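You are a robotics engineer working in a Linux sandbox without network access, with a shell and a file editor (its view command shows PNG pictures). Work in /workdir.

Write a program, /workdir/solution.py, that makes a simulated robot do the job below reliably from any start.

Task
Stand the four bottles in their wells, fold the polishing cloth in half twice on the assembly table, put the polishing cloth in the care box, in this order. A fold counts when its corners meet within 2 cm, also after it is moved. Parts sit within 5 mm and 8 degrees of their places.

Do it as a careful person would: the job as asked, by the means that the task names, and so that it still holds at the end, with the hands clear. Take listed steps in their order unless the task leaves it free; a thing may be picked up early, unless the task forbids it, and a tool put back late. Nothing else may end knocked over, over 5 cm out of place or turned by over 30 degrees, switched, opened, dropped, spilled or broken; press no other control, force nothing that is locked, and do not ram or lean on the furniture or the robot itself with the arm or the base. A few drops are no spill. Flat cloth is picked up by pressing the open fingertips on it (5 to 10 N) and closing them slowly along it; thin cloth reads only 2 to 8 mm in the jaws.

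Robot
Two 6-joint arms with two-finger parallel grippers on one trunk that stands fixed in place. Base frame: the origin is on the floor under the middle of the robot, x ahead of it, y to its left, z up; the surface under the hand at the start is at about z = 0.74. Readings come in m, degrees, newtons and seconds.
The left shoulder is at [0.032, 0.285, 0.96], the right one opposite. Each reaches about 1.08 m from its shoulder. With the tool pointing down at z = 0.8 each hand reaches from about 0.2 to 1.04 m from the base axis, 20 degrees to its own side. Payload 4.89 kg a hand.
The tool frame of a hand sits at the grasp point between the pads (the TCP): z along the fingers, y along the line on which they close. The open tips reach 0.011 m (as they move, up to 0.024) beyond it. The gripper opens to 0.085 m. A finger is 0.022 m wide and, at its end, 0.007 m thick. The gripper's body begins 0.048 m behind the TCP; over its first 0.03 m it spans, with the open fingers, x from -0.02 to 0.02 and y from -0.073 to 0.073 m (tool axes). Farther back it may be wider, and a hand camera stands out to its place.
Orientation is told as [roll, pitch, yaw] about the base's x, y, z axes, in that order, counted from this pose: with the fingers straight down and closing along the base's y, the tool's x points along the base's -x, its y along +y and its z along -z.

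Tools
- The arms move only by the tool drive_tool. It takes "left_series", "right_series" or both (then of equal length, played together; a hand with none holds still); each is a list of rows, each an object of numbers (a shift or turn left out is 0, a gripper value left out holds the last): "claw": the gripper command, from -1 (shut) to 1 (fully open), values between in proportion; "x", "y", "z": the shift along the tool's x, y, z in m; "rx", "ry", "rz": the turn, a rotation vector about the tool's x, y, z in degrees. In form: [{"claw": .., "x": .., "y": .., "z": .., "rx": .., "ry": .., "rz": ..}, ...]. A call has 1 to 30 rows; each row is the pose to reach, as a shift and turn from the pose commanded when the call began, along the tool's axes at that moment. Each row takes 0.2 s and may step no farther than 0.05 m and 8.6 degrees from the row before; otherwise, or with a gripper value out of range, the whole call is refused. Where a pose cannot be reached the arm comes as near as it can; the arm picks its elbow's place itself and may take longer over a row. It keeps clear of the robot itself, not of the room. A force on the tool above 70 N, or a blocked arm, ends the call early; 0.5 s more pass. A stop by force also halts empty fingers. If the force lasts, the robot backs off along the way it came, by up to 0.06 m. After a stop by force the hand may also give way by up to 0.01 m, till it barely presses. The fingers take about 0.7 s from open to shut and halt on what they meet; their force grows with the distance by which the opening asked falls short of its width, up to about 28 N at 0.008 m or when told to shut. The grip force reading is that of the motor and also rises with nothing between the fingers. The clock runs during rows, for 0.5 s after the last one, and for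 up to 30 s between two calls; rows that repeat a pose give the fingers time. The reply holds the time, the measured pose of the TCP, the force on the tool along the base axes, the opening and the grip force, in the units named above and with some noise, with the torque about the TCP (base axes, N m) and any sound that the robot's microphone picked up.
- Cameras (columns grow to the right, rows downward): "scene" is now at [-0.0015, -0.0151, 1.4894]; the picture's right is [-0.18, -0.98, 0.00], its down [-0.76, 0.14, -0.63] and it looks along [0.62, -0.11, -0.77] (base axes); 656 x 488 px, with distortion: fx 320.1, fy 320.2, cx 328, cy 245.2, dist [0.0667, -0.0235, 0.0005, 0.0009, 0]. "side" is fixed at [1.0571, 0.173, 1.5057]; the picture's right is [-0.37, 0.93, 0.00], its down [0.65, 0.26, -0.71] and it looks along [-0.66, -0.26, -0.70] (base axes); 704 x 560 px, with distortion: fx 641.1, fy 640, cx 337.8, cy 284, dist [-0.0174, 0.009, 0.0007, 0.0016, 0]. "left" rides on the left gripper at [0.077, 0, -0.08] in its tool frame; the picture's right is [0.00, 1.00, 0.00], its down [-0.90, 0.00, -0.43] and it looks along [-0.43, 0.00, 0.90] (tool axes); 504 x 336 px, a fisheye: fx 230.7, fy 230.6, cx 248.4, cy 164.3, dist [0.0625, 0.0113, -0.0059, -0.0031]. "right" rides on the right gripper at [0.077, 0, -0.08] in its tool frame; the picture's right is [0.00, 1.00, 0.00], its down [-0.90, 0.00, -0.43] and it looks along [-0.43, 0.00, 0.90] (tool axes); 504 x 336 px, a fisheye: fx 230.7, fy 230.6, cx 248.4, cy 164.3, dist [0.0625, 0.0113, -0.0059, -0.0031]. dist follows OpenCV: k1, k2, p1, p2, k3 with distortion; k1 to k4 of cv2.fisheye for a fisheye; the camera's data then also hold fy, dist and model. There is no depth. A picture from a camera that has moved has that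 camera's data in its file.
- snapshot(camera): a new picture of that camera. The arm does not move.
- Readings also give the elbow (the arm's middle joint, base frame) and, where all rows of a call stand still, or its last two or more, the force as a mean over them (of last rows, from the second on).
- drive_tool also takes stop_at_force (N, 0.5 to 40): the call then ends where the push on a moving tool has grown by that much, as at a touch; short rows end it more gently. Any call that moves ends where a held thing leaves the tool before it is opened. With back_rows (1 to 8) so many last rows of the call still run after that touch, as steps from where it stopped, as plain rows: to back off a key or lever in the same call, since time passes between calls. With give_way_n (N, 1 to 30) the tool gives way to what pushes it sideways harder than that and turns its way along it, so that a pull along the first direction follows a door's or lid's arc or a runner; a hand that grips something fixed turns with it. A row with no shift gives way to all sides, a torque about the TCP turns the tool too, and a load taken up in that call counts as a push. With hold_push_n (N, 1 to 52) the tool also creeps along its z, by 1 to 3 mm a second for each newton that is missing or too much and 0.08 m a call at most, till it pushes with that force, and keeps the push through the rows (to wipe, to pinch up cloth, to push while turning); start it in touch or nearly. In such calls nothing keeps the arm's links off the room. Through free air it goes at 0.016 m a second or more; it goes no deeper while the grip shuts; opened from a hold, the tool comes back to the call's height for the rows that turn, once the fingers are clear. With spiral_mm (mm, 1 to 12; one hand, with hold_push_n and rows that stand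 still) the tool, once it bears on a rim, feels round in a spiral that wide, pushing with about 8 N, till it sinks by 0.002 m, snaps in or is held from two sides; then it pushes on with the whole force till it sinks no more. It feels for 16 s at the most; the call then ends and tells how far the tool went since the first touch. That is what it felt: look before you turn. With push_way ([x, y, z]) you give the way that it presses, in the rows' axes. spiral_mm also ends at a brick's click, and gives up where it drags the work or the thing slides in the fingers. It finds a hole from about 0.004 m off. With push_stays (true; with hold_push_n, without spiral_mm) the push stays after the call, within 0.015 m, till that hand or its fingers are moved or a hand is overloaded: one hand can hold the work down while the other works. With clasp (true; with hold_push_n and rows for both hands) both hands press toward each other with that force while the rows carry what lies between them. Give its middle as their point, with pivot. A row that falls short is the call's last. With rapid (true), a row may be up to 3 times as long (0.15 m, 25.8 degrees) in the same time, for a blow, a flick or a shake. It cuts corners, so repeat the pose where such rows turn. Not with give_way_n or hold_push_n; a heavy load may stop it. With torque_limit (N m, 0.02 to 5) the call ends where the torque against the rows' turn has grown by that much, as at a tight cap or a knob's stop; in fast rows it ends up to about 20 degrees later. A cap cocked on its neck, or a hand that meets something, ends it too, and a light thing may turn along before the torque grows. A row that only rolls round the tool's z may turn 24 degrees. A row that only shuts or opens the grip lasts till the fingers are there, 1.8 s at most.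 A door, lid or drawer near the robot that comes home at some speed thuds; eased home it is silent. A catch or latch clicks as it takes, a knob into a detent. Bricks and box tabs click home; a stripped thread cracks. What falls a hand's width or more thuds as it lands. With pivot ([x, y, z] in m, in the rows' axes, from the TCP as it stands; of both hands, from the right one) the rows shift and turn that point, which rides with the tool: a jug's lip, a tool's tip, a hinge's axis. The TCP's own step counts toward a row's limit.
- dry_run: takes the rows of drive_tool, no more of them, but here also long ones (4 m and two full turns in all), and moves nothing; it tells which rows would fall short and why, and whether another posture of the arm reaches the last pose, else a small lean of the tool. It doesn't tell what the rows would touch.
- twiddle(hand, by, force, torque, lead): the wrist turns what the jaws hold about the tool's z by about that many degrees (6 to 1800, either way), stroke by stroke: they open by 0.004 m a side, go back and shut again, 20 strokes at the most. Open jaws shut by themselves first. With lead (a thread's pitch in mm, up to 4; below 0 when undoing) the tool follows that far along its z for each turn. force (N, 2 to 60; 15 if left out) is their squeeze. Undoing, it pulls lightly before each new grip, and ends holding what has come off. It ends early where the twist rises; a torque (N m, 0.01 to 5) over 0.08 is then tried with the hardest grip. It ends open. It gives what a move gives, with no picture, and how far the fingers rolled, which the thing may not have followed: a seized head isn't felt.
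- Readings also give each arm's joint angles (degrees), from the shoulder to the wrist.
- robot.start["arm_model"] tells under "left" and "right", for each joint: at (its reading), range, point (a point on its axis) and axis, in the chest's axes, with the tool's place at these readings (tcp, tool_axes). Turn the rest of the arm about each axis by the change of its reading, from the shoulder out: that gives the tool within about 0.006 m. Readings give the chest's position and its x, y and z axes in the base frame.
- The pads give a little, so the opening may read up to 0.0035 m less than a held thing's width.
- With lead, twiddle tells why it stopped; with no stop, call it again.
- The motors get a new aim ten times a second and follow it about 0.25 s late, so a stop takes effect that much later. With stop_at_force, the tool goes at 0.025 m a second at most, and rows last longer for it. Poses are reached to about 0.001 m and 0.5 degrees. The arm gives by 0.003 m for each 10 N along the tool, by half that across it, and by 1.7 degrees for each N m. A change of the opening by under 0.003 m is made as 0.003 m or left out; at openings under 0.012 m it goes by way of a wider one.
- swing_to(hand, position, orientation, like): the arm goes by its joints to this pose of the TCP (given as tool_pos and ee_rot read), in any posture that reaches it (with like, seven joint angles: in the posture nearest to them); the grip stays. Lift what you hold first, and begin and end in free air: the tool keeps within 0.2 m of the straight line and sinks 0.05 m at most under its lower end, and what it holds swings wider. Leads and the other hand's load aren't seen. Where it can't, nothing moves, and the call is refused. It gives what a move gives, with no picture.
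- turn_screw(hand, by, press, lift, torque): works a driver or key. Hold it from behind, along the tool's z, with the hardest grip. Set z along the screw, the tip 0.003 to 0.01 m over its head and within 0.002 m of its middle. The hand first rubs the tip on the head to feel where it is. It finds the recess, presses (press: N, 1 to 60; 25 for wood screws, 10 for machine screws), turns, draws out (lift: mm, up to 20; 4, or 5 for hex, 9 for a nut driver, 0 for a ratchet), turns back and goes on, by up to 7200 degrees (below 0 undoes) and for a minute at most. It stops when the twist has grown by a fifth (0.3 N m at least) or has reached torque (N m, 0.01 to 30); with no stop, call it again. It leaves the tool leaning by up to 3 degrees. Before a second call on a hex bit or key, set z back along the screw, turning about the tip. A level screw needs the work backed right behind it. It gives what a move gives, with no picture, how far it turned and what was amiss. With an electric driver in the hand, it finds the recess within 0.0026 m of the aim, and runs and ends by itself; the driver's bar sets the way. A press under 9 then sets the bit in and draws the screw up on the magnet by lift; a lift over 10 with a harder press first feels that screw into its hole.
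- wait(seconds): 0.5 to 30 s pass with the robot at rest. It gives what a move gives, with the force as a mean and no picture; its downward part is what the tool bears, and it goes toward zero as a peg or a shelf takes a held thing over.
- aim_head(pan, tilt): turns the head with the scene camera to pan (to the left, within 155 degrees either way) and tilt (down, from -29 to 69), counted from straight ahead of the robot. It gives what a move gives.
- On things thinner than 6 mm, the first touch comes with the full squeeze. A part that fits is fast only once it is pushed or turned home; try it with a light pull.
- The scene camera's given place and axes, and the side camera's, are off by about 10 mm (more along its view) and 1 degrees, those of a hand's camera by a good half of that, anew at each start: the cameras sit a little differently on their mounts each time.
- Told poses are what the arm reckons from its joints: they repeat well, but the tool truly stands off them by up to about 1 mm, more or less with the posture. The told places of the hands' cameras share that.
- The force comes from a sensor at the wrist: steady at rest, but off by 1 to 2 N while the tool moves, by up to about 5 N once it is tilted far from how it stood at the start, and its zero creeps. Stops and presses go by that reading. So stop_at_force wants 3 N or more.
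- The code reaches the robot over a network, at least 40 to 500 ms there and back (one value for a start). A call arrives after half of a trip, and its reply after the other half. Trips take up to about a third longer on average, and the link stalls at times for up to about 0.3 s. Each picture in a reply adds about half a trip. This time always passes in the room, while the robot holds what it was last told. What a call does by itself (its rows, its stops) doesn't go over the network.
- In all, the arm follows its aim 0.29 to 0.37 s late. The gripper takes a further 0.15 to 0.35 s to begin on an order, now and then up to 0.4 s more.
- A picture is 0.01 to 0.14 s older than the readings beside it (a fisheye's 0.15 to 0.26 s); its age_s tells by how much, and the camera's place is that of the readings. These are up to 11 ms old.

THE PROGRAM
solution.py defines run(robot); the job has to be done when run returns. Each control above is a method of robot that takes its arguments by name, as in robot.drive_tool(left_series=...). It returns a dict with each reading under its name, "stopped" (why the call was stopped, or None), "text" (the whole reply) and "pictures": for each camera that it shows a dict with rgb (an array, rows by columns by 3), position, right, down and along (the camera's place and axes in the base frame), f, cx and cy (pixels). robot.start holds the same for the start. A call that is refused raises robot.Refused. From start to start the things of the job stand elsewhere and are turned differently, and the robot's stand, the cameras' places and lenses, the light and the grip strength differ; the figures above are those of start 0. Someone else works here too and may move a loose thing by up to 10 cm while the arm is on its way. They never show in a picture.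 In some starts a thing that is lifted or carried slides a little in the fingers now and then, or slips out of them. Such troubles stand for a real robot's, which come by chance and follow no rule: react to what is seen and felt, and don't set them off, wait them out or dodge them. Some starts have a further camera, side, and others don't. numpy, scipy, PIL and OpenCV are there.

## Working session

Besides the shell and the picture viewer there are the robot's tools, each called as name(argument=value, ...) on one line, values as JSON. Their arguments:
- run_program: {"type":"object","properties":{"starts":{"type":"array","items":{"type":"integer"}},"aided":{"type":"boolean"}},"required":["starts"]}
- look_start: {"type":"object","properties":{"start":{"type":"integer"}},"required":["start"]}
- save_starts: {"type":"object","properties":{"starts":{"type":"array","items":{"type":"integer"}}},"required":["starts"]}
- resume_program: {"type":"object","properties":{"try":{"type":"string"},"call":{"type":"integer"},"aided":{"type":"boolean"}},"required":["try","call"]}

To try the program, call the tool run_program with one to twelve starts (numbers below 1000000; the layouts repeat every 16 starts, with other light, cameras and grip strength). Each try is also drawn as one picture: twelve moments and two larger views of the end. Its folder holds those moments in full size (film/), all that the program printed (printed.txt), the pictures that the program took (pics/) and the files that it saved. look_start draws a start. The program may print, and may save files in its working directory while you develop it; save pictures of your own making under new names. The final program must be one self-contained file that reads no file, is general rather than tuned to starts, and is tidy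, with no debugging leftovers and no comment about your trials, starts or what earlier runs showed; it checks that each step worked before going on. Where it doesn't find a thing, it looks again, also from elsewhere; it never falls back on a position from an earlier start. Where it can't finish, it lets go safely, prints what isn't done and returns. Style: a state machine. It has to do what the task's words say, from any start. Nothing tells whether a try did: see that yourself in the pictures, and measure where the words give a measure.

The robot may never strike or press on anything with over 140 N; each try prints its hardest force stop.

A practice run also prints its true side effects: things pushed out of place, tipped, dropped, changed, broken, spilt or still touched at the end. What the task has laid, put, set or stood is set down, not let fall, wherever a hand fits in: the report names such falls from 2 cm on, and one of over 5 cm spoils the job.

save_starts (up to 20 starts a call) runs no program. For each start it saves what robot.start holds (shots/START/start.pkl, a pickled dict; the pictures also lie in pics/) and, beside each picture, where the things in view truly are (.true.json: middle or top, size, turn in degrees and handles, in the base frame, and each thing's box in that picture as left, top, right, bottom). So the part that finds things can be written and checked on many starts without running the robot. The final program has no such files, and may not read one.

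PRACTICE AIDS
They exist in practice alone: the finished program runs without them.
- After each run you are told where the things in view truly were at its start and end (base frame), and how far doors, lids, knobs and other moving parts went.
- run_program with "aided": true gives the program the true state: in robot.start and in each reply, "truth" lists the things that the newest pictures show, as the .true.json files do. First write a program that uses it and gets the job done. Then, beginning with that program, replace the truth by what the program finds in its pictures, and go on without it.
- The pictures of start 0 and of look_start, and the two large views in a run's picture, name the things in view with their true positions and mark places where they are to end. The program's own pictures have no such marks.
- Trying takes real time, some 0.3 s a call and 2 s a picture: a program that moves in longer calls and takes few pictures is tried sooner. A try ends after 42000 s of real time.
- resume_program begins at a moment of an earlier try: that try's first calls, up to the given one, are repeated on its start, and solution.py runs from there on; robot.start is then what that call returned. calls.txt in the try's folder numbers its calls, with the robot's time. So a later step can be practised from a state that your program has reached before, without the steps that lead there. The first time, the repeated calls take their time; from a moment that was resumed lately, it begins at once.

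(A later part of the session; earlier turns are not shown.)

```bash
cd /workdir; cat src/85_clothjob.py src/99_run.py
```

```text
class ClothStates(BottleStates):

    def find_cloth(self):
        """Look over the whole table for the cloth."""
        rig, room = self.rig, self.room
        for looks in FIRST_LOOKS:
            self.glide(looks, OPEN)
            shots = [rig.shot(arm) for arm in looks]
            room.map_table(shots)
            room.map_cloth(shots)
            if room.cloth_middle() is not None:
                self.cloth_at = room.cloth_middle()
                return self.inspect_cloth
        raise Trouble("the cloth is not seen")

    def look_at_cloth(self):
        """Both hands look down on the cloth, each from its own side."""
        rig, room = self.rig, self.room
        for _ in range(3):
            self.glide({arm: within_reach(arm, at(self.cloth_at + 0.1 * side, 0.99), down_frame(side))
                        for arm, side in SIDES.items()}, OPEN)
            outline = Outline([rig.shot(arm) for arm in SIDES], TABLE + 0.004, self.cloth_at, 0.36, room.others(None))
            aimed, self.cloth_at = self.cloth_at, outline.middle
            if np.linalg.norm(outline.middle - aimed) < 0.04:
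                break
        return outline

    def inspect_cloth(self):
        """Judge from the cloth's outline what is to be done with it next."""
        room = self.room
        self.outline = self.look_at_cloth()
        self.corners = self.outline.oblong(AHEAD)
        folds = folds_of(self.corners)
        on_table = (room.support(self.outline.ring) == TABLE).mean() > 0.97
        gap = room.board.off_board(self.outline.ring).min()
        if folds == 0 and self.smooth and on_table and gap > FINGER_ROOM:
            return self.first_fold
        if folds and folds == self.folds and self.fold_is_true(folds):
            if on_table and gap > 0.7 * FINGER_ROOM:
                return self.second_fold if folds == 1 else self.check_box
            return self.slide_cloth
        return self.start_over(layered=folds != 0 and bool(folds or self.folds))

    def start_over(self, layered):
        """The state that opens the cloth out again. Where corners lie on each other, one hand must part them first."""
        self.folds, self.lower, self.layered = 0, [], layered
        self.tries["spread"] += 1
        return self.drag_cloth if layered or self.tries["spread"] > 2 else self.spread_cloth

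    def fold_is_true(self, folds):
        """Whether, by the outline, the corners just laid over meet those that were seen beneath them."""
        lower, self.lower, errors = self.lower, [], [0.0]
        for corner, toward in lower:
            offsets = self.corners - corner
            near = np.argmin(np.linalg.norm(offsets, axis=1))
            spine = max((offsets[near - 1], offsets[(near + 1) % 4]), key=lambda offset: offset @ toward)
            errors.append(np.linalg.norm(offsets[near]))
            errors.append(2 * (spine @ toward - SHAPES[folds][folds - 1]) if folds else 0.0)
        return max(errors) < 0.03

    def pinch(self, poses, newtons):
        """Press the open fingertips down at these poses and close them. Gives what each hand then holds."""
        rig = self.rig
        idle = {arm: rig.force(arm)[2] for arm in poses}
        rig.go({arm: [(position + 0.016 * UP, frame)] for arm, (position, frame) in poses.items()})
        rig.move({arm: [pose] for arm, pose in poses.items()}, step=0.008)
        rig.press({arm: idle[arm] + newtons for arm in poses})
        self.pinching, self.smooth = list(poses), False
        rig.grip({arm: 0.0 for arm in poses}, lift=0.0012)
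        return {arm: rig.width(arm) for arm in poses}

    def carry(self, ways, **options):
        """Move hands that hold the cloth, and check that they still do."""
        self.rig.go(ways, **options)
        if min(self.rig.width(arm) for arm in ways) < 0.0012:
            raise Trouble("the cloth has left the fingers")

    def release(self, opening, rise=0.0):
        rig, arms = self.rig, self.pinching
        rig.grip({arm: opening for arm in arms}, lift=rise)
        self.pinching = []
        rig.go({arm: [rig.shifted(arm, 0.09 * UP)] for arm in arms})

    def pinch_tips(self, tips, outward):
        """Look at each tip from close by, then pinch it. False if the cloth no longer lies as it did."""
        rig, room = self.rig, self.room
        poses = {arm: tip_pose(room, arm, tip, outward[arm]) for arm, tip in tips.items()}
        self.glide({arm: (position + 0.075 * UP, frame) for arm, (position, frame) in poses.items()}, TIP_OPENING)
        for arm, tip in tips.items():
            floor = poses[arm][0][2] - tip_reach(TIP_OPENING)
            near = [t for t in Outline([rig.shot(arm)], floor + 0.007, tip.point, 0.15, room.others(None)).tips()
                    if np.linalg.norm(t.point - tip.point) < 0.025 and angle(t.out, tip.out) < 40]
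            poses[arm] = tip_pose(room, arm, near[0], outward[arm]) if near else None
            if poses[arm] is None:
                return False
        if min(self.pinch(poses, 4.0).values()) < 0.0012:
            raise Trouble("a tip of the cloth was missed")
        return True

    def pinch_top_layer(self, arm, tip):
        """Pinch up the top layer alone, a little way in from a tip, with a light touch."""
        rig, width = self.rig, 0.03
        frame = tip_pose(self.room, arm, tip, tip.out)[1]
        self.glide({arm: (at(tip.point - 0.035 * tip.out, TABLE + 0.06 + tip_reach(width)), frame)}, width)
        idle = rig.force(arm)[2]
        rig.move({arm: [rig.shifted(arm, -0.063 * UP)]}, step=0.004, stop_at_force=3)
        for _ in range(4):
            excess = rig.force(arm)[2] - idle - 2.0
            if abs(excess) < 0.5:
                break
            rig.move({arm: [rig.shifted(arm, np.clip(excess / 1000, -0.003, 0.003) * UP)]}, pause=1)
        self.pinching = [arm]
        rig.grip({arm: 0.0}, lift=tip_reach(0.0) - tip_reach(width))

    def spread_cloth(self):
        """Take two neighbouring corners, let the cloth hang from them, and draw it out flat on the table."""
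        rig = self.rig
        tips = choose_tips(self.room, self.outline)
        if tips is None:
            return self.drag_cloth
        if not self.pinch_tips(tips, SIDES):
            return self.inspect_cloth
        place = folding_place(self.room)
        span = np.linalg.norm(rig.told[LEFT][0] - rig.told[RIGHT][0])
        start, rise = (rig.told[LEFT][0] + rig.told[RIGHT][0]) / 2, 0.1 * UP
        hang, swing = at(place - 0.24 * AHEAD, 1.09), wrap(90 - bearing(rig.told[LEFT][0] - rig.told[RIGHT][0]))
        ways = {}
        for arm, side in SIDES.items():
            position, frame = rig.told[arm]
            twist = wrap(bearing(side) - bearing(frame[:, 0]))
            ways[arm] = [(position + rise, frame)] + [
                (start + rise + (hang - start - rise) * [s, s, math.sqrt(s)] + turn(UP, s * swing) @ (position - start) * 0.98,
                 turn(UP, s * twist) @ frame) for s in (0.25, 0.5, 0.75, 1.0)]
        self.carry(ways)
        rig.move({arm: [(hang + (CLOTH / 2 - 0.005) * side, down_frame(side))] for arm, side in SIDES.items()},
                 step=0.005, stop_at_force=3)
        span = np.linalg.norm(rig.told[LEFT][0] - rig.told[RIGHT][0])
        self.carry({arm: [(at(place + x * AHEAD + span / 2 * side, z), down_frame(side)) for x, z in LAYING]
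                    for arm, side in SIDES.items()})
        self.release(0.04, rise=0.004)
        self.cloth_at, self.smooth = place, True
        return self.inspect_cloth

    def drag_cloth(self):
        """Lift the cloth by one tip, so that it falls open, and draw it out over the folding place."""
        rig, room, middle = self.rig, self.room, self.outline.middle
        options = []
        loose = self.layered * (LEFTWARD - AHEAD)
        for tip in sorted(self.outline.tips(),
                          key=lambda tip: -tip.sharpness - 4 * np.linalg.norm(tip.point - middle) - tip.out @ loose):
            for arm in SIDES:
                pose = tip_pose(room, arm, tip, tip.out)
                way = pose and drawing_way(room, arm, arm.roll(*pose))
                if way:
                    options.append((arm, tip, way))
                    break
        if not options:
            raise Trouble("no tip of the cloth is within reach")
        arm, tip, way = options[self.tries["drag"] // 2 % len(options)]
        self.tries["drag"] += 1
        self.glide({other: PARK[other] for other in SIDES if other is not arm})
        if self.layered:
            self.pinch_top_layer(arm, tip)
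        elif not self.pinch_tips({arm: tip}, {arm: tip.out}):
            return self.inspect_cloth
        position, roll = rig.told[arm][0], arm.roll(*rig.told[arm])
        self.carry({arm: [within_reach(arm, *hanging_pose(arm, at(position, z), roll)) for z in (0.85, 1.0, way[0][0][2])]
                    + way[:1]}, pause=4)
        self.carry({arm: way[1:]})
        self.release(0.04, rise=0.004)
        self.cloth_at, self.tries["spread"] = (way[0][0] + way[-1][0]) * [0.5, 0.5, 0], 0
        return self.inspect_cloth

    def slide_cloth(self):
        """Draw the folded cloth, with a fingertip on its leading edge, back to where it is best taken."""
        rig, middle, ring = self.rig, self.outline.middle, self.outline.ring
        shift = folding_place(self.room) - CLOTH / 4 * (AHEAD - (self.folds - 1) * LEFTWARD) - middle
        edge = ring[np.argmax((ring - middle) @ shift / np.linalg.norm(ring - middle, axis=1))]
        spot, frame = at(edge - 0.035 * unit(shift), TABLE + tip_reach(0.0)), down_frame(LEFTWARD)
        self.tries["slide"] += 1
        if self.tries["slide"] > 3 or not LEFT.reaches(spot + 0.07 * UP, frame, spare=0.002):
            return self.start_over(layered=True)
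        self.glide({RIGHT: PARK[RIGHT], LEFT: (spot + 0.05 * UP, frame)}, 0.0)
        idle = rig.force(LEFT)[2]
        rig.move({LEFT: [(spot, frame)]}, step=0.004, stop_at_force=3)
        rig.press({LEFT: idle + 4.0})
        rig.go({LEFT: [rig.shifted(LEFT, shift)]}, step=0.008, pause=1)
        rig.go({LEFT: [rig.shifted(LEFT, 0.06 * UP)]})
        self.cloth_at = middle + shift
        return self.inspect_cloth

    def find_corner(self, arm, near, a, b, reach):
        """The outline that this hand sees, and in it the corner of the edges that face a and b, or None."""
        outline = Outline([self.rig.shot(arm)], TABLE + 0.004 + 0.003 * self.folds, near, 0.15)
        corner, blunt = outline.corner(near, unit(a + b), reach)
        if blunt > 0.022:
            return outline, None
        return outline, outline.square(corner, a, b) if self.folds else corner

    def pinch_edge(self, ends, out):
        """Pinch the edge that faces out, each arm near the corner given to it, with its camera toward that corner.

        False if the cloth no longer lies as it did."""
        rig, pinch = self.rig, PINCHES[self.folds]
        self.glide({arm: (position + 0.045 * UP, frame) for arm, (corner, side) in ends.items()
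                    for position, frame in [edge_pose(corner - pinch.inset * side, out, side, pinch)]}, pinch.width)
        poses = {}
        self.tries["edge"] += 1
        for arm, (corner, side) in ends.items():
            outline, seen = self.find_corner(arm, corner, out, side, 0.018)
            if seen is None and self.tries["edge"] < 3:
                return False
            spot = (corner if seen is None else seen) - pinch.inset * side
            point = outline.edge(spot, out)
            poses[arm] = edge_pose(spot if point is None else point, out, side, pinch)
        self.tries["edge"] = 0
        for width in self.pinch(poses, 7.0).values():
            if not pinch.thickness[0] < width < pinch.thickness[1]:
                raise Trouble("the fingers have not all the layers of the cloth's edge")
        return True

    def lay_down(self, pins, out, lean):
        """Keep each outer fingertip on its pin's place while the other finger opens and lets the flap unfold."""
        rig, pinch = self.rig, PINCHES[self.folds]
        for _ in range(3):
            steps = {}
            for arm, (point, side) in pins.items():
                widths = [rig.width(arm), *np.linspace(max(0.013, rig.width(arm) + 0.004), pinch.opening, 7)]
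                steps[arm] = [(*finger_pose(point, out, side, lean, width), asked)
                              for width, asked in zip(widths + widths[-1:], widths[1:] + 2 * widths[-1:])]
            if not rig.play(steps):
                break
        self.pinching = []

    def fold(self, hands, toward):
        """Lay the edge that faces toward over the one opposite.

        Each hand has the corner that it carries, the corner that this is to meet, and the side that they are on."""
        rig, pinch = self.rig, PINCHES[self.folds]
        if not all(arm.reaches(*edge_pose(upper - pinch.inset * side, toward, side, pinch), spare=0.002)
                   for arm, (upper, _, side) in hands.items()):
            return self.slide_cloth if self.folds else self.start_over(layered=False)
        if not self.pinch_edge({arm: (upper, side) for arm, (upper, _, side) in hands.items()}, toward):
            return self.inspect_cloth
        starts = {arm: rig.told[arm][0] for arm in hands}
        lowers = {arm: lower for arm, (_, lower, _) in hands.items()}

        def pin(arm):
            aim = lowers[arm] + at(AIMS[self.folds][arm], 0.0)
            flap = pinch.flap + np.clip(1.8 * (FREE_LENGTH - (starts[arm] - lowers[arm]) @ toward), 0.0, 0.02)
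            return at(aim + flap * toward - pinch.inset * hands[arm][2], TABLE + pinch.pin)

        def pose(arm, point, lean):
            return finger_pose(point, -toward, hands[arm][2], lean, rig.width(arm))

        def arc(marks, level):
            return {arm: [pose(arm, at(starts[arm] + share * (pin(arm) - starts[arm]), level + z), lean)
                          for share, z, lean in marks] for arm in hands}

        self.carry(arc(RISING, TABLE), pause=1)
        for arm, (_, lower, side) in hands.items():
            seen = self.find_corner(arm, lower, -toward, side, 0.045)[1]
            lowers[arm] = lower if seen is None else seen
        self.carry(arc(SINKING, TABLE + pinch.pin), step=SINK_STEP)
        self.lay_down({arm: (pin(arm), hands[arm][2]) for arm in hands}, -toward, SINKING[-1][2])
        rig.go({arm: [pose(arm, pin(arm) - x * toward + z * UP, lean) for x, z, lean in LEAVING] for arm in hands}, step=0.02)
        self.folds, self.tries["spread"] = self.folds + 1, 0
        self.lower = [(lower, toward) for lower in lowers.values()]
        self.cloth_at = self.cloth_at - CLOTH / 4 * toward
        return self.inspect_cloth

    def first_fold(self):
        """Both hands bring the far edge onto the near one.

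        The upper layer is set a little to the left, as it will be the inner one of the second fold."""
        near_right, far_right, far_left, near_left = self.corners
        left = unit(far_left + near_left - far_right - near_right)
        return self.fold({LEFT: (far_left, near_left, left), RIGHT: (far_right, near_right, -left)}, np.cross(left, UP))

    def second_fold(self):
        """The left hand brings the right edge onto the left one, so that the new crease faces the box."""
        near_right, _, _, near_left = self.corners
        right = unit(near_right - near_left)
        self.glide({RIGHT: PARK[RIGHT]})
        return self.fold({LEFT: (near_right, near_left, np.cross(right, UP))}, right)

    def check_box(self):
        """Before the cloth is taken up, see that the box and the bottles are where they were."""
        self.glide({LEFT: PARK[LEFT]})
        return self.stow_cloth if self.bottles_stand(self.look_into_box()) else self.choose_bottle

    def look_into_box(self):
        return self.look(RIGHT, self.room.box.point(-0.12, 0, 0), 1.08)

    def stow_cloth(self):
        """Pinch the middle of the last crease and draw the cloth, low and flat, over the rim onto the floor of the box."""
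        rig, box, pinch = self.rig, self.room.box, PINCHES[2]
        near_right, far_right, _, _ = self.corners
        ahead = unit(far_right - near_right)
        right = np.cross(ahead, UP)
        if not RIGHT.reaches(*edge_pose(near_right + pinch.inset * ahead, right, -ahead, pinch), spare=0.002):
            return self.slide_cloth
        if not self.pinch_edge({RIGHT: (near_right, -ahead)}, right):
            return self.inspect_cloth
        start, width, (ahead_in_box, left) = rig.told[RIGHT][0], rig.width(RIGHT), box.axes.T[:2]
        middle = box.floor + 0.005 * ahead_in_box
        self.carry({RIGHT: [finger_pose(at(start + x * right, TABLE + z), -right, -ahead, lean, width)
                            for x, z, lean in PEELING]
                    + [finger_pose(middle + y * left + z * UP, left, -ahead_in_box, lean, width)
                       for y, z, lean in STOWING]}, step=0.03)
        pin = middle + (pinch.flap - CLOTH / 4) * left + pinch.pin * UP
        self.carry({RIGHT: [finger_pose(pin, left, -ahead_in_box, PIN_LEAN, width)]}, step=SINK_STEP)
        self.lay_down({RIGHT: (pin, -ahead_in_box)}, left, PIN_LEAN)
        rig.go({RIGHT: [rig.shifted(RIGHT, 0.09 * UP)]})
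        self.cloth_at = box.floor * [1, 1, 0]
        return self.square_cloth

    def lies_in_box(self, shot):
        """Whether the shot shows the cloth within the box, at the size that two folds give it."""
        room = self.room
        self.outline = Outline([shot], BOX_FLOOR + 0.012, self.cloth_at, 0.3, room.others(None))
        size = np.array(cv2.minAreaRect(self.outline.ring[:, :2].astype(np.float32))[1])
        return (room.box.outside(self.outline.ring).max() < 0.003 and np.abs(size - CLOTH / 2).max() < 0.025
                and self.outline.area > 0.85 * size.prod())

    def square_cloth(self):
        """Slide the cloth's loose corners gently against the box's wall, to even them."""
        rig, box = self.rig, self.room.box
        if not self.lies_in_box(self.look_into_box()):
            return self.inspect_cloth
        ring = box.local(self.outline.ring)
        left = ring[ring[:, 0] < ring[:, 0].min() + 0.05, 1].max()
        near = ring[ring[:, 1] > left - 0.05, 0].min()
        frames = [turn(box.axes[:, 1], lean) @ down_frame(-box.axes[:, 0]) for lean in (0, -10, -20)]

        def pose(x, y, z):
            poses = [(box.point(x, y, BOX_FLOOR + z) - tip_reach(0.0) * frame[:, 2], frame) for frame in frames]
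            return next((pose for pose in poses if RIGHT.reaches(*pose)), poses[-1])

        start, end = (near + 0.04, left - 0.035), (near + 0.04, BOX_HALF_WIDTH - 0.026)
        self.glide({RIGHT: pose(*start, 0.05)}, 0.0)
        rig.go({RIGHT: [pose(*start, 0.015), pose(*end, 0.015)]}, step=0.008, pause=1)
        rig.go({RIGHT: [pose(*end, 0.05)]})
        return self.check_result

    def check_result(self):
        """See that the cloth lies folded within the box, and the bottles still stand in their wells."""
        shot = self.look_into_box()
        self.stowed = self.lies_in_box(shot)
        if not self.bottles_stand(shot):
            return self.choose_bottle
        return self.finish if self.stowed else self.inspect_cloth
class Job(ClothStates):
    """The whole state machine. Each state does one step and gives the next state."""

    def recover(self):
        """Free the hands after a step went wrong, and look at things again."""
        self.free_hands()
        if self.room.box is None:
            return self.calibrate
        return self.find_cloth if all(map(self.placed, KINDS)) and not self.stowed else self.survey

    def free_hands(self):
        """Set down what is held, and take both hands up."""
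        rig = self.rig
        rig.rest()
        if self.held is not None and rig.width(RIGHT) > 0.015:
            self.put_bottle_back()
        self.held = None
        if self.pinching:
            self.put_cloth_down()
        for arm in SIDES:
            position, frame = rig.told[arm]
            if position[2] < CRUISE:
                rig.move({arm: [(position + 0.06 * UP, frame), within_reach(arm, at(position, CRUISE + 0.06), frame)]})

    def put_bottle_back(self):
        """Return the held bottle to where it was taken or, if there is no way there, set it down where it is."""
        rig, (position, frame) = self.rig, self.grasp.pose
        try:
            rig.go({RIGHT: [rig.shifted(RIGHT, 0.04 * UP)]})
            self.travel(RIGHT, (position + 0.04 * UP, frame))
        except Trouble:
            position, frame = at(rig.told[RIGHT][0], TABLE + 0.025), rig.told[RIGHT][1]
        if rig.width(RIGHT) > 0.015:
            rig.move({RIGHT: [(position - 0.004 * UP, frame)]}, step=0.005, stop_at_force=4)
            rig.grip({RIGHT: self.grasp.width})

    def put_cloth_down(self):
        """Lower the hands that still hold the cloth onto what lies beneath them, and open them."""
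        rig, room = self.rig, self.room
        ways = {}
        for arm in self.pinching:
            position, frame = rig.told[arm]
            if rig.width(arm) > 0.0012 and position[2] > TABLE + 0.05:
                if room.box.outside(position) < 0.08 or not room.at(ndimage.minimum_filter(room.table, 33), position):
                    position = at(folding_place(room) + 0.09 * SIDES[arm], max(position[2], CRUISE))
                    rig.move({arm: [(at(rig.told[arm][0], position[2]), frame), (position, frame)]})
                ways[arm] = [(at(position, TABLE + 0.05), frame)]
        if ways:
            rig.move(ways, step=0.02)
        rig.grip({arm: 0.04 for arm in self.pinching}, lift=0.004)
        self.pinching = []

    def finish(self):
        """Leave the hands empty and clear of the table, and tell what is not done."""
        rig = self.rig
        for _ in range(3):
            try:
                self.free_hands()
                rig.go({arm: [within_reach(arm, at(rig.told[arm][0], 1.05), rig.told[arm][1]), pose]
                        for arm, pose in PARK.items()})
                break
            except self.mishaps as trouble:
                print(f"finish: {trouble}")
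        undone = [f"the {kind.name} bottle is not in its well" for kind in KINDS if not self.placed(kind)]
        if not self.stowed:
            undone += ["the cloth is not folded twice"] * (self.folds < 2) + ["the cloth is not in the care box"]
        print("Not done: " + "; ".join(undone) if undone else "Done.")


def run(robot):
    job = Job(robot)
    state, steps, troubles = job.calibrate, 0, 0
    while state != job.finish and steps < MOST_STEPS and troubles < MOST_TROUBLES:
        steps += 1
        try:
            state = state()
        except job.mishaps as trouble:
            print(f"{state.__name__}: {trouble}")
            state, troubles = job.recover, troubles + 1
    job.finish()
```

```bash
cd /workdir; cat src/75_clothplan.py src/70_plan.py
```

```text
# ---------------------------------------------------------------- planning with the cloth

AHEAD, LEFTWARD = heading(0), heading(90)
SIDES = {LEFT: LEFTWARD, RIGHT: -LEFTWARD}
TIP_OPENING = 0.046
# The hands' way as they draw the hanging cloth out: ahead of its later middle, and up.
LAYING = [(-0.235, 1.05), (-0.18, 0.975), (-0.07, 0.875), (0.06, 0.79), (0.115, 0.772)]
# The cloth's depth and width after no, one and two folds.
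SHAPES = [(0.314, 0.318), (0.158, 0.32), (0.162, 0.158)]
# The leading fingertip's way in a fold: its share of the way, its height, and how far the fingers point back.
RISING = [(0.06, 0.038, 0), (0.25, 0.093, 10), (0.5, 0.117, 20)]
SINKING = [(0.75, 0.082, 32), (0.86, 0.052, 39), (0.95, 0.02, 42), (1.0, 0.0, 42)]
# Its way out from under the flap: onward, up, and how far the fingers point back.
LEAVING = [(0.055, 0.006, 34), (0.065, 0.06, 20)]
# A fingertip's way as it draws the folded cloth off the table: outward and up. Then in the box: leftward of the middle and up.
PEELING = [(0.015, 0.04, 5), (0.05, 0.085, 30)]
STOWING = [(0.16, 0.075, 35), (0.09, 0.075, 35), (0.04, 0.07, 35), (0.0, 0.06, 30), (-0.03, 0.042, 20)]
# One hand's way as it draws the cloth out by a tip: along the way, from the middle of the folding place, and up.
DRAWING = [(-0.27, 1.22), (-0.22, 1.12), (-0.1, 0.98), (0.06, 0.84), (0.21, 0.775)]
# With the open cloth's middle nearer than this, the wrists would come too near the trunk in the first fold.
NEAREST_MIDDLE = 0.555
# The bare table that a fingertip needs beside an edge that it pinches.
FINGER_ROOM = 0.02
PIN_LEAN, SINK_STEP = 10, 0.012
# Allowances on each hand's aim in the first and the second fold: ahead and leftward.
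AIMS = [{LEFT: (-0.001, 0.008), RIGHT: (-0.0075, 0.004)}, {LEFT: (0.002, 0.006)}]
# Where less cloth than this is left between the pinch and the lower corner, the flap in the fingers is the longer.
FREE_LENGTH = 0.283


class Pinch:
    """How an edge of so many layers is pinched, and how it is laid down again.

    The fingers close from this width, inset from the corner. The leading fingertip later comes to rest at the height
    pin, with a flap of cloth beyond it that falls flat as the fingers open."""

    def __init__(self, width, lean, inset, thickness, flap, pin, opening):
        self.width, self.lean, self.inset, self.thickness = width, lean, inset, thickness
        self.flap, self.pin, self.opening = flap, pin, opening


PINCHES = [Pinch(width=0.046, lean=5, inset=0.047, thickness=(0.0015, 0.0095), flap=0.032, pin=0.014, opening=0.05),
           Pinch(width=0.048, lean=8, inset=0.06, thickness=(0.005, 0.017), flap=0.050, pin=0.024, opening=0.06),
           Pinch(width=0.054, lean=13, inset=0.088, thickness=(0.008, 0.03), flap=0.044, pin=0.024, opening=0.058)]


def folds_of(corners):
    """The number of folds that fits an oblong of this size; None if none does."""
    for folds, shape in enumerate(SHAPES):
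        if corners is not None and np.abs(sides_of(corners) - 2 * list(shape)).max() < 0.024:
            return folds
    return None


def finger_pose(point, out, camera, lean, width):
    """The pose in which the fingers close along out, with the outer one's tip at the point and, by lean, the lower."""
    along = np.cross(UP, out)
    frame = turn(along, lean) @ down_frame(along * np.sign(along @ camera))
    return point - tip_reach(width) * frame[:, 2] - width / 2 * np.sign(frame[:, 1] @ out) * frame[:, 1], frame


def edge_pose(point, out, camera, pinch):
    """The pose that presses one fingertip on the table just outside an edge, and the other on the cloth."""
    tip = at(point + 0.005 * out, TABLE + 0.007 * math.sin(math.radians(pinch.lean)) - 0.004)
    return finger_pose(tip, out, camera, pinch.lean, pinch.width)


def tip_pose(room, arm, tip, outward):
    """The pose in which the arm pinches a tip and can then turn it outward; None if there is none."""
    spot = tip.point - 0.018 * tip.out
    floor = room.support(spot + finger_points(TIP_OPENING)[:, [1]] * np.cross(UP, tip.out))
    position = at(spot, np.nan_to_num(floor, nan=TABLE).max() + tip_reach(TIP_OPENING) - 0.001)
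    for swing in (0, 10, -10, 20, -20, 30, -30):
        frame = down_frame(turn(UP, swing) @ tip.out)
        twist = arm.roll(position, frame) - arm.roll(position, down_frame(outward))
        if arm.reaches(position, frame) and arm.reaches(position + 0.1 * UP, frame, 0.004) and abs(twist) < 150 \
                and clearance(room, arm, (position + 0.006 * UP, frame), TIP_OPENING, cloth=False) > 0.002:
            return position, frame
    return None


def choose_tips(room, outline):
    """A tip for each hand: the two that are most likely to be the ends of one edge of the cloth."""
    tips, best = outline.tips()[:7], (2.2, None)
    for a in tips:
        for b in tips:
            span = np.linalg.norm(a.point - b.point)
            side = unit(a.point - b.point)
            merit = min(a.sharpness, 1.05) + min(b.sharpness, 1.05) + 3 * span + 0.1 * side[1] + 0.02 * (a.point + b.point)[0]
            if 0.15 < span < CLOTH + 0.012 and side[1] > -0.1 and merit > best[0]:
                poses = {LEFT: tip_pose(room, LEFT, a, LEFTWARD), RIGHT: tip_pose(room, RIGHT, b, -LEFTWARD)}
                if None not in poses.values() and np.linalg.norm(poses[LEFT][0] - poses[RIGHT][0]) > 0.15:
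                    best = merit, {LEFT: a, RIGHT: b}
    return best[1]


def bare_table(room):
    points = room.grid.points(TABLE)
    return room.table & (room.clutter == 0) & (room.board.off_board(points) > 0.004) & (room.box.outside(points) > 0.06)


def folding_place(room):
    """The middle of a bare part of the table where both arms reach the open cloth, in line with the box if it can be."""
    roomy = ndimage.minimum_filter(bare_table(room), int((CLOTH + 0.065) / room.grid.cell), mode="constant")
    spots = room.grid.points(0.0)[roomy]
    if not len(spots):
        raise Trouble("no room on the table to spread the cloth")
    cost = np.linalg.norm((spots - room.box.floor - CLOTH / 4 * AHEAD) * [2, 1, 0], axis=1)
    cost += 10 * np.maximum(NEAREST_MIDDLE - spots[:, 0], 0)
    cost += 4 * np.maximum(CLOTH / 2 + 3.5 * FINGER_ROOM - room.board.off_board(spots), 0)
    for arm, side in SIDES.items():
        cost += 10 * np.maximum(np.linalg.norm((spots + 0.16 * AHEAD + 0.11 * side - arm.base)[:, :2], axis=1) - 0.86, 0)
    return spots[np.argmin(cost)]


def hanging_pose(arm, position, roll):
    """A pose for a hand from which the cloth hangs; the higher it is, the more its fingers point outward."""
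    outward = unit((position - arm.base) * [1, 1, 0])
    return position, arm.rolled(position, unit(max(0.0, position[2] - 0.85) / 0.37 * outward - UP), roll)


def drawing_way(room, arm, roll):
    """The poses in which one hand draws the hanging cloth out near the folding place; None if there is no room."""
    place, bare = folding_place(room), ndimage.distance_transform_edt(bare_table(room)) * room.grid.cell
    options = [(np.linalg.norm(shift) + 0.15 * abs(heading(way)[0]), place + shift, heading(way))
               for shift in Grid((0, 0), 0.18, 0.03).points(0.0).reshape(-1, 3) for way in range(-180, 180, 30)]
    for _, middle, way in sorted(options, key=lambda option: option[0]):
        spots = np.array([at(middle + along * way, z) for along, z in DRAWING])
        if room.at(bare, np.vstack([spots, spots[-1] + 0.04 * way])).min() > 0.09:
            poses = [hanging_pose(arm, spot, roll) for spot in spots]
            if all(arm.reaches(*pose, spare=0.03) for pose in poses):
                return poses
    return None
# ---------------------------------------------------------------- planning around things

CRUISE = 0.94


def to_tool(bottle, pose):
    return bottle.moved(pose[1].T, -pose[1].T @ pose[0])


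def from_tool(held, pose):
    return held.moved(pose[1], pose[0])


def pose_for(held, frame, foot):
    """The tool pose, in this frame, that puts a held bottle's foot at that place."""
    return foot - frame @ held.foot, frame


def within_reach(arm, position, frame):
    """This pose or, if the arm doesn't reach it, the nearest one at its height that it does."""
    out = (position - arm.base) * [1, 1, 0]
    for _ in range(30):
        if arm.reaches(position, frame, spare=0.02):
            break
        position = position + 0.02 * unit(out) * (1 if np.linalg.norm(out) < 0.4 else -1)
    return position, frame


def clearance(room, arm, pose, width, skip=None, load=None, cloth=True):
    """The least room that the hand, the wrist and a held bottle have in this pose."""
    position, frame = pose
    fingers = position + finger_points(round(width, 3)) @ frame.T
    body = np.vstack([position + HAND_BODY @ frame.T, arm.links(position, frame)])
    gaps = [room.distance(fingers, skip).min(), room.distance(body, skip).min() - 0.002,
            fingers[:, 2].min() - TABLE + 0.006, body[:, 2].min() - TABLE - 0.004]
    if cloth:
        gaps += [room.over(room.cloth, fingers).min(), room.over(room.cloth, body).min() + 0.012]
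    if load is not None:
        points = from_tool(load, pose).place(np.vstack([load.kind.body[::3], load.kind.cap[::3]]))
        gaps += [room.distance(points, skip).min(), room.over(room.cloth, points).min(), points[:, 2].min() - TABLE]
    return min(gaps)


def route(room, arm, start, goal, width, load=None, gap=0.018):
    """Waypoints (up, across, down) that keep clear of things; None if there are none.

    A bottle is carried as low as can be. An empty hand crosses above any bottle, wherever that may be put."""
    skip = None if load is None else load.kind
    low = min(start[0][2], goal[0][2])
    heights = np.arange(low, max(1.1, low + 0.01), 0.02)
    for height in heights if load is not None else sorted(heights, key=lambda z: (z < CRUISE - 0.02, abs(z - CRUISE))):
        a, b = [(at(p, max(p[2], height)), frame) for p, frame in (start, goal)]
        way, rows = between(arm, a, b, 0.025, 12.0)
        poses = [way(s) for s in np.linspace(0, 1, rows + 1)]
        if all(arm.reaches(*pose, spare=0.003) for pose in poses[1:]) and \
                all(clearance(room, arm, pose, width, skip, load) > gap for pose in poses[::-1]):
            return [pose for pose, end in ((a, start), (b, goal)) if pose[0][2] > end[0][2] + 1e-6] + [goal]
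    return None


class Grasp:
    """A way to take a bottle; slant is the angle between the fingers' direction and the bottle's axis."""

    def __init__(self, bottle, pose, width, slant, merit):
        self.pose, self.width, self.slant, self.merit = pose, width, slant, merit
        self.held = to_tool(bottle, pose)


def grasp_pose(room, bottle, frame, height):
    """The tool pose in this frame whose fingers cross the axis at that height, tips clear of what is under them."""
    position = bottle.along(height)
    tips = finger_points(round(2 * bottle.kind.radius, 3)) @ frame.T
    floor = bottle.place(bottle.kind.body)[:, 2].min()
    floor = max(TABLE, floor - 0.012) if floor < TABLE + 0.007 else floor
    short = max(0.0, floor + 0.0035 - (position[2] + tips[:, 2].min()))
    return position - frame[:, 2] * short / max(-frame[2, 2], 0.3), frame


def grasps(room, bottle):
    """The ways to take this bottle that are in reach and clear of things, the best first."""
    kind, found = bottle.kind, []
    top_hold = max(kind.height - 0.038, 0.058)
    if bottle.tilt < 45:
        sides = [unit(np.cross(bottle.axis, heading(a))) for a in range(0, 360, 15)]
        options = [(0, top_hold, 0.03), (25, top_hold, 0.0), (40, top_hold - 0.005, -0.01)]
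    else:
        sides = [sign * unit(np.cross(bottle.axis, UP)) for sign in (1, -1)]
        options = [(slant, share * kind.height, worth - 0.01 * abs(share - 0.5))
                   for slant, worth in ((50, 0.03), (45, 0.029), (57, 0.028), (65, 0.024), (90, 0.0), (110, -0.01),
                                        (130, -0.02))
                   for share in (0.3, 0.4, 0.5, 0.6, 0.69, 0.77)
                   if (slant >= 90 or share > 0.35) and share * kind.height < kind.height - 0.024]
    for slant, height, worth in options:
        if bottle.tilt < 45 and slant and any(g.merit > 0.033 for g in found):
            break
        for side in sides:
            toward = np.cross(side, bottle.axis)
            toward *= -1 if bottle.tilt >= 45 and toward[2] > 0 else 1
            z = toward * math.sin(math.radians(slant)) - bottle.axis * math.cos(math.radians(slant))
            pose = grasp_pose(room, bottle, np.column_stack([np.cross(side, z), side, z]), height)
            if not (RIGHT.reaches(*pose) and RIGHT.reaches(pose[0] + 0.07 * UP, pose[1], spare=0.004)):
                continue
            body = pose[0] + HAND_BODY @ pose[1].T
            if bottle.distance(body).min() < 0.004:
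                continue
            for gap in (0.011, 0.006):
                width = min(OPEN, 2 * kind.radius + 2 * gap)
                room_left = min(clearance(room, RIGHT, (pose[0] + lift * UP, pose[1]), width, kind) for lift in (0, 0.03))
                if room_left > 0.002:
                    merit = worth + min(room_left, gap) - 2e-5 * abs(abs(RIGHT.roll(*pose)) - 60)
                    found.append(Grasp(bottle, pose, width, slant, merit))
    return sorted(found, key=lambda g: -g.merit)


def slides(room, bottle):
    """The ways to slide a lying bottle with the fingertips astride its back, as (cost, tool pose, shift)."""
    kind, width = bottle.kind, 1.5 * bottle.kind.radius
    position = bottle.along(0.42 * kind.height) + (0.66 * kind.radius + tip_reach(width)) * UP
    frames = [frame for frame in (down_frame(bottle.axis), down_frame(-bottle.axis))
              if RIGHT.reaches(position, frame) and clearance(room, RIGHT, (position, frame), width, kind) > 0.001]
    skin = bottle.place(np.vstack([drum(kind.radius, (0.0, kind.height - CAP_HEIGHT), 0.012, 12), kind.cap]))
    inland = ndimage.distance_transform_edt(room.table) * room.grid.cell
    least_gap = min(room.distance(skin, kind).min(), 0.004) - 0.0015
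    found = []
    for shift in np.array([reach * turn(UP, a) @ frames[0][:, 0] for reach in (0.03, 0.06, 0.09)
                           for a in range(0, 360, 30)] if frames else []):
        swept = skin + np.linspace(0.1, 1, 10)[:, None, None] * shift
        pushed = room.at(room.cloth, swept).max()
        if room.distance(swept, kind).min() > least_gap and pushed < 0.045 and RIGHT.reaches(position + shift, frames[0]) \
                and room.at(inland, bottle.middle + shift) > 0.055:
            found.append((0.05 * np.linalg.norm(shift) + 0.2 * pushed, (position, frames[0]), shift))
    return found


def best_slide(room, kinds):
    """The slide of one of these bottles after which one of them is best taken: its kind, tool pose and shift."""
    best = -np.inf, None
    for kind in kinds:
        bottle = room.bottles[kind.name]
        for cost, pose, shift in slides(room, bottle) if bottle.tilt > 45 else []:
            room.bottles[kind.name] = bottle.moved(np.eye(3), shift)
            merit = max([grasp.merit for other in kinds for grasp in grasps(room, room.bottles[other.name])], default=-np.inf)
            if merit - cost > best[0]:
                best = merit - cost, (kind, pose, shift)
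        room.bottles[kind.name] = bottle
    return best[1]


def frames_for(held, frame, axis, step):
    """Tool frames that lay the held bottle along the axis, turned about the upright in steps."""
    swung = turn_onto(frame @ held.axis, axis) @ frame
    return [turn(UP, a) @ swung for a in np.arange(0, 360, step)]


def free_spots(room, kind, near, reach):
    """Places on the table or the board with this much room around them, the nearest first."""
    points = room.grid.points(TABLE)[::5, ::5]
    inland = ndimage.distance_transform_edt(room.table & (room.cloth == 0) & (room.clutter == 0))[::5, ::5]
    board = room.board.off_board(points)
    points[..., 2] = np.where(board < 0, BOARD_TOP, TABLE)
    good = (inland * room.grid.cell > reach + 0.02) & (room.box.outside(points) > reach + 0.025)
    good &= (board > reach + 0.008) | (board < -reach - 0.008)
    span = np.linalg.norm((points - RIGHT.base)[..., :2], axis=-1)
    good &= (span > 0.4) & (span < 0.83)
    for other in room.others(kind):
        good &= other.distance(points + 0.015 * UP) > reach + 0.035
    spots = points[good]
    return spots[np.argsort(np.linalg.norm(spots - at(near, TABLE), axis=1))]


def upright_place(room, held, pose):
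    """A tool pose that stands the held bottle on a free spot; None if there is none."""
    kind, best = held.kind, (-np.inf, None)
    frames = frames_for(held, pose[1], UP, 20)
    for count, spot in enumerate(free_spots(room, kind, pose[0], kind.radius)[:150]):
        if best[1] is not None and count >= 20:
            break
        for frame in frames:
            goal = pose_for(held, frame, spot)
            cost = 0.04 * np.linalg.norm(goal[0] - pose[0]) + 1e-4 * abs(RIGHT.roll(*goal) - RIGHT.roll(*pose))
            if 0.025 - cost > best[0] and RIGHT.reaches(*goal, spare=0.03) and \
                    RIGHT.reaches(goal[0] + 0.1 * UP - 0.05 * frame[:, 2], frame):
                room_left = clearance(room, RIGHT, goal, OPEN, kind)
                if room_left > 0.008 and min(room_left, 0.025) - cost > best[0]:
                    best = min(room_left, 0.025) - cost, goal
    return best[1]


def lying_place(room, held, pose):
    """A tool pose that lays the held bottle down where it can be taken at a slant and stood up."""
    kind = held.kind
    frames = frames_for(held, pose[1], unit(pose[1] @ held.axis * [1, 1, 0]), 30)
    frames.sort(key=lambda frame: angle_between_frames(frame, pose[1]))
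    for spot in free_spots(room, kind, pose[0], kind.height / 2)[:60:2]:
        for frame in frames:
            axis = frame @ held.axis
            laid = Bottle(kind, spot + kind.radius * UP - axis * kind.height / 2, axis)
            goal = pose_for(held, frame, laid.foot)
            if RIGHT.reaches(*goal, spare=0.03) and clearance(room, RIGHT, goal, 2 * kind.radius + 0.02, kind) > 0.004:
                again = next(iter(grasps(room, laid)), None)
                if again and again.slant < 60 and again.merit > 0.033 and upright_place(room, again.held, again.pose):
                    return goal
    return None


def well_frame(room, held, pose):
    """The tool frame in which the held bottle goes into its well with the most room for the hand."""
    best, width = (0.001, None), 2 * held.kind.radius + 0.01
    for frame in frames_for(held, pose[1], UP, 10):
        goal = pose_for(held, frame, room.box.well(held.kind))
        if RIGHT.reaches(*goal) and RIGHT.reaches(goal[0] + 0.14 * UP, frame):
            merit = min(clearance(room, RIGHT, goal, width, held.kind), 0.012)
            merit += 0.002 * abs(frame[:, 1] @ room.box.axes[:, 0]) - 5e-6 * abs(RIGHT.roll(*goal) - RIGHT.roll(*pose))
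            if merit > best[0]:
                best = merit, frame
    return best[1]
```

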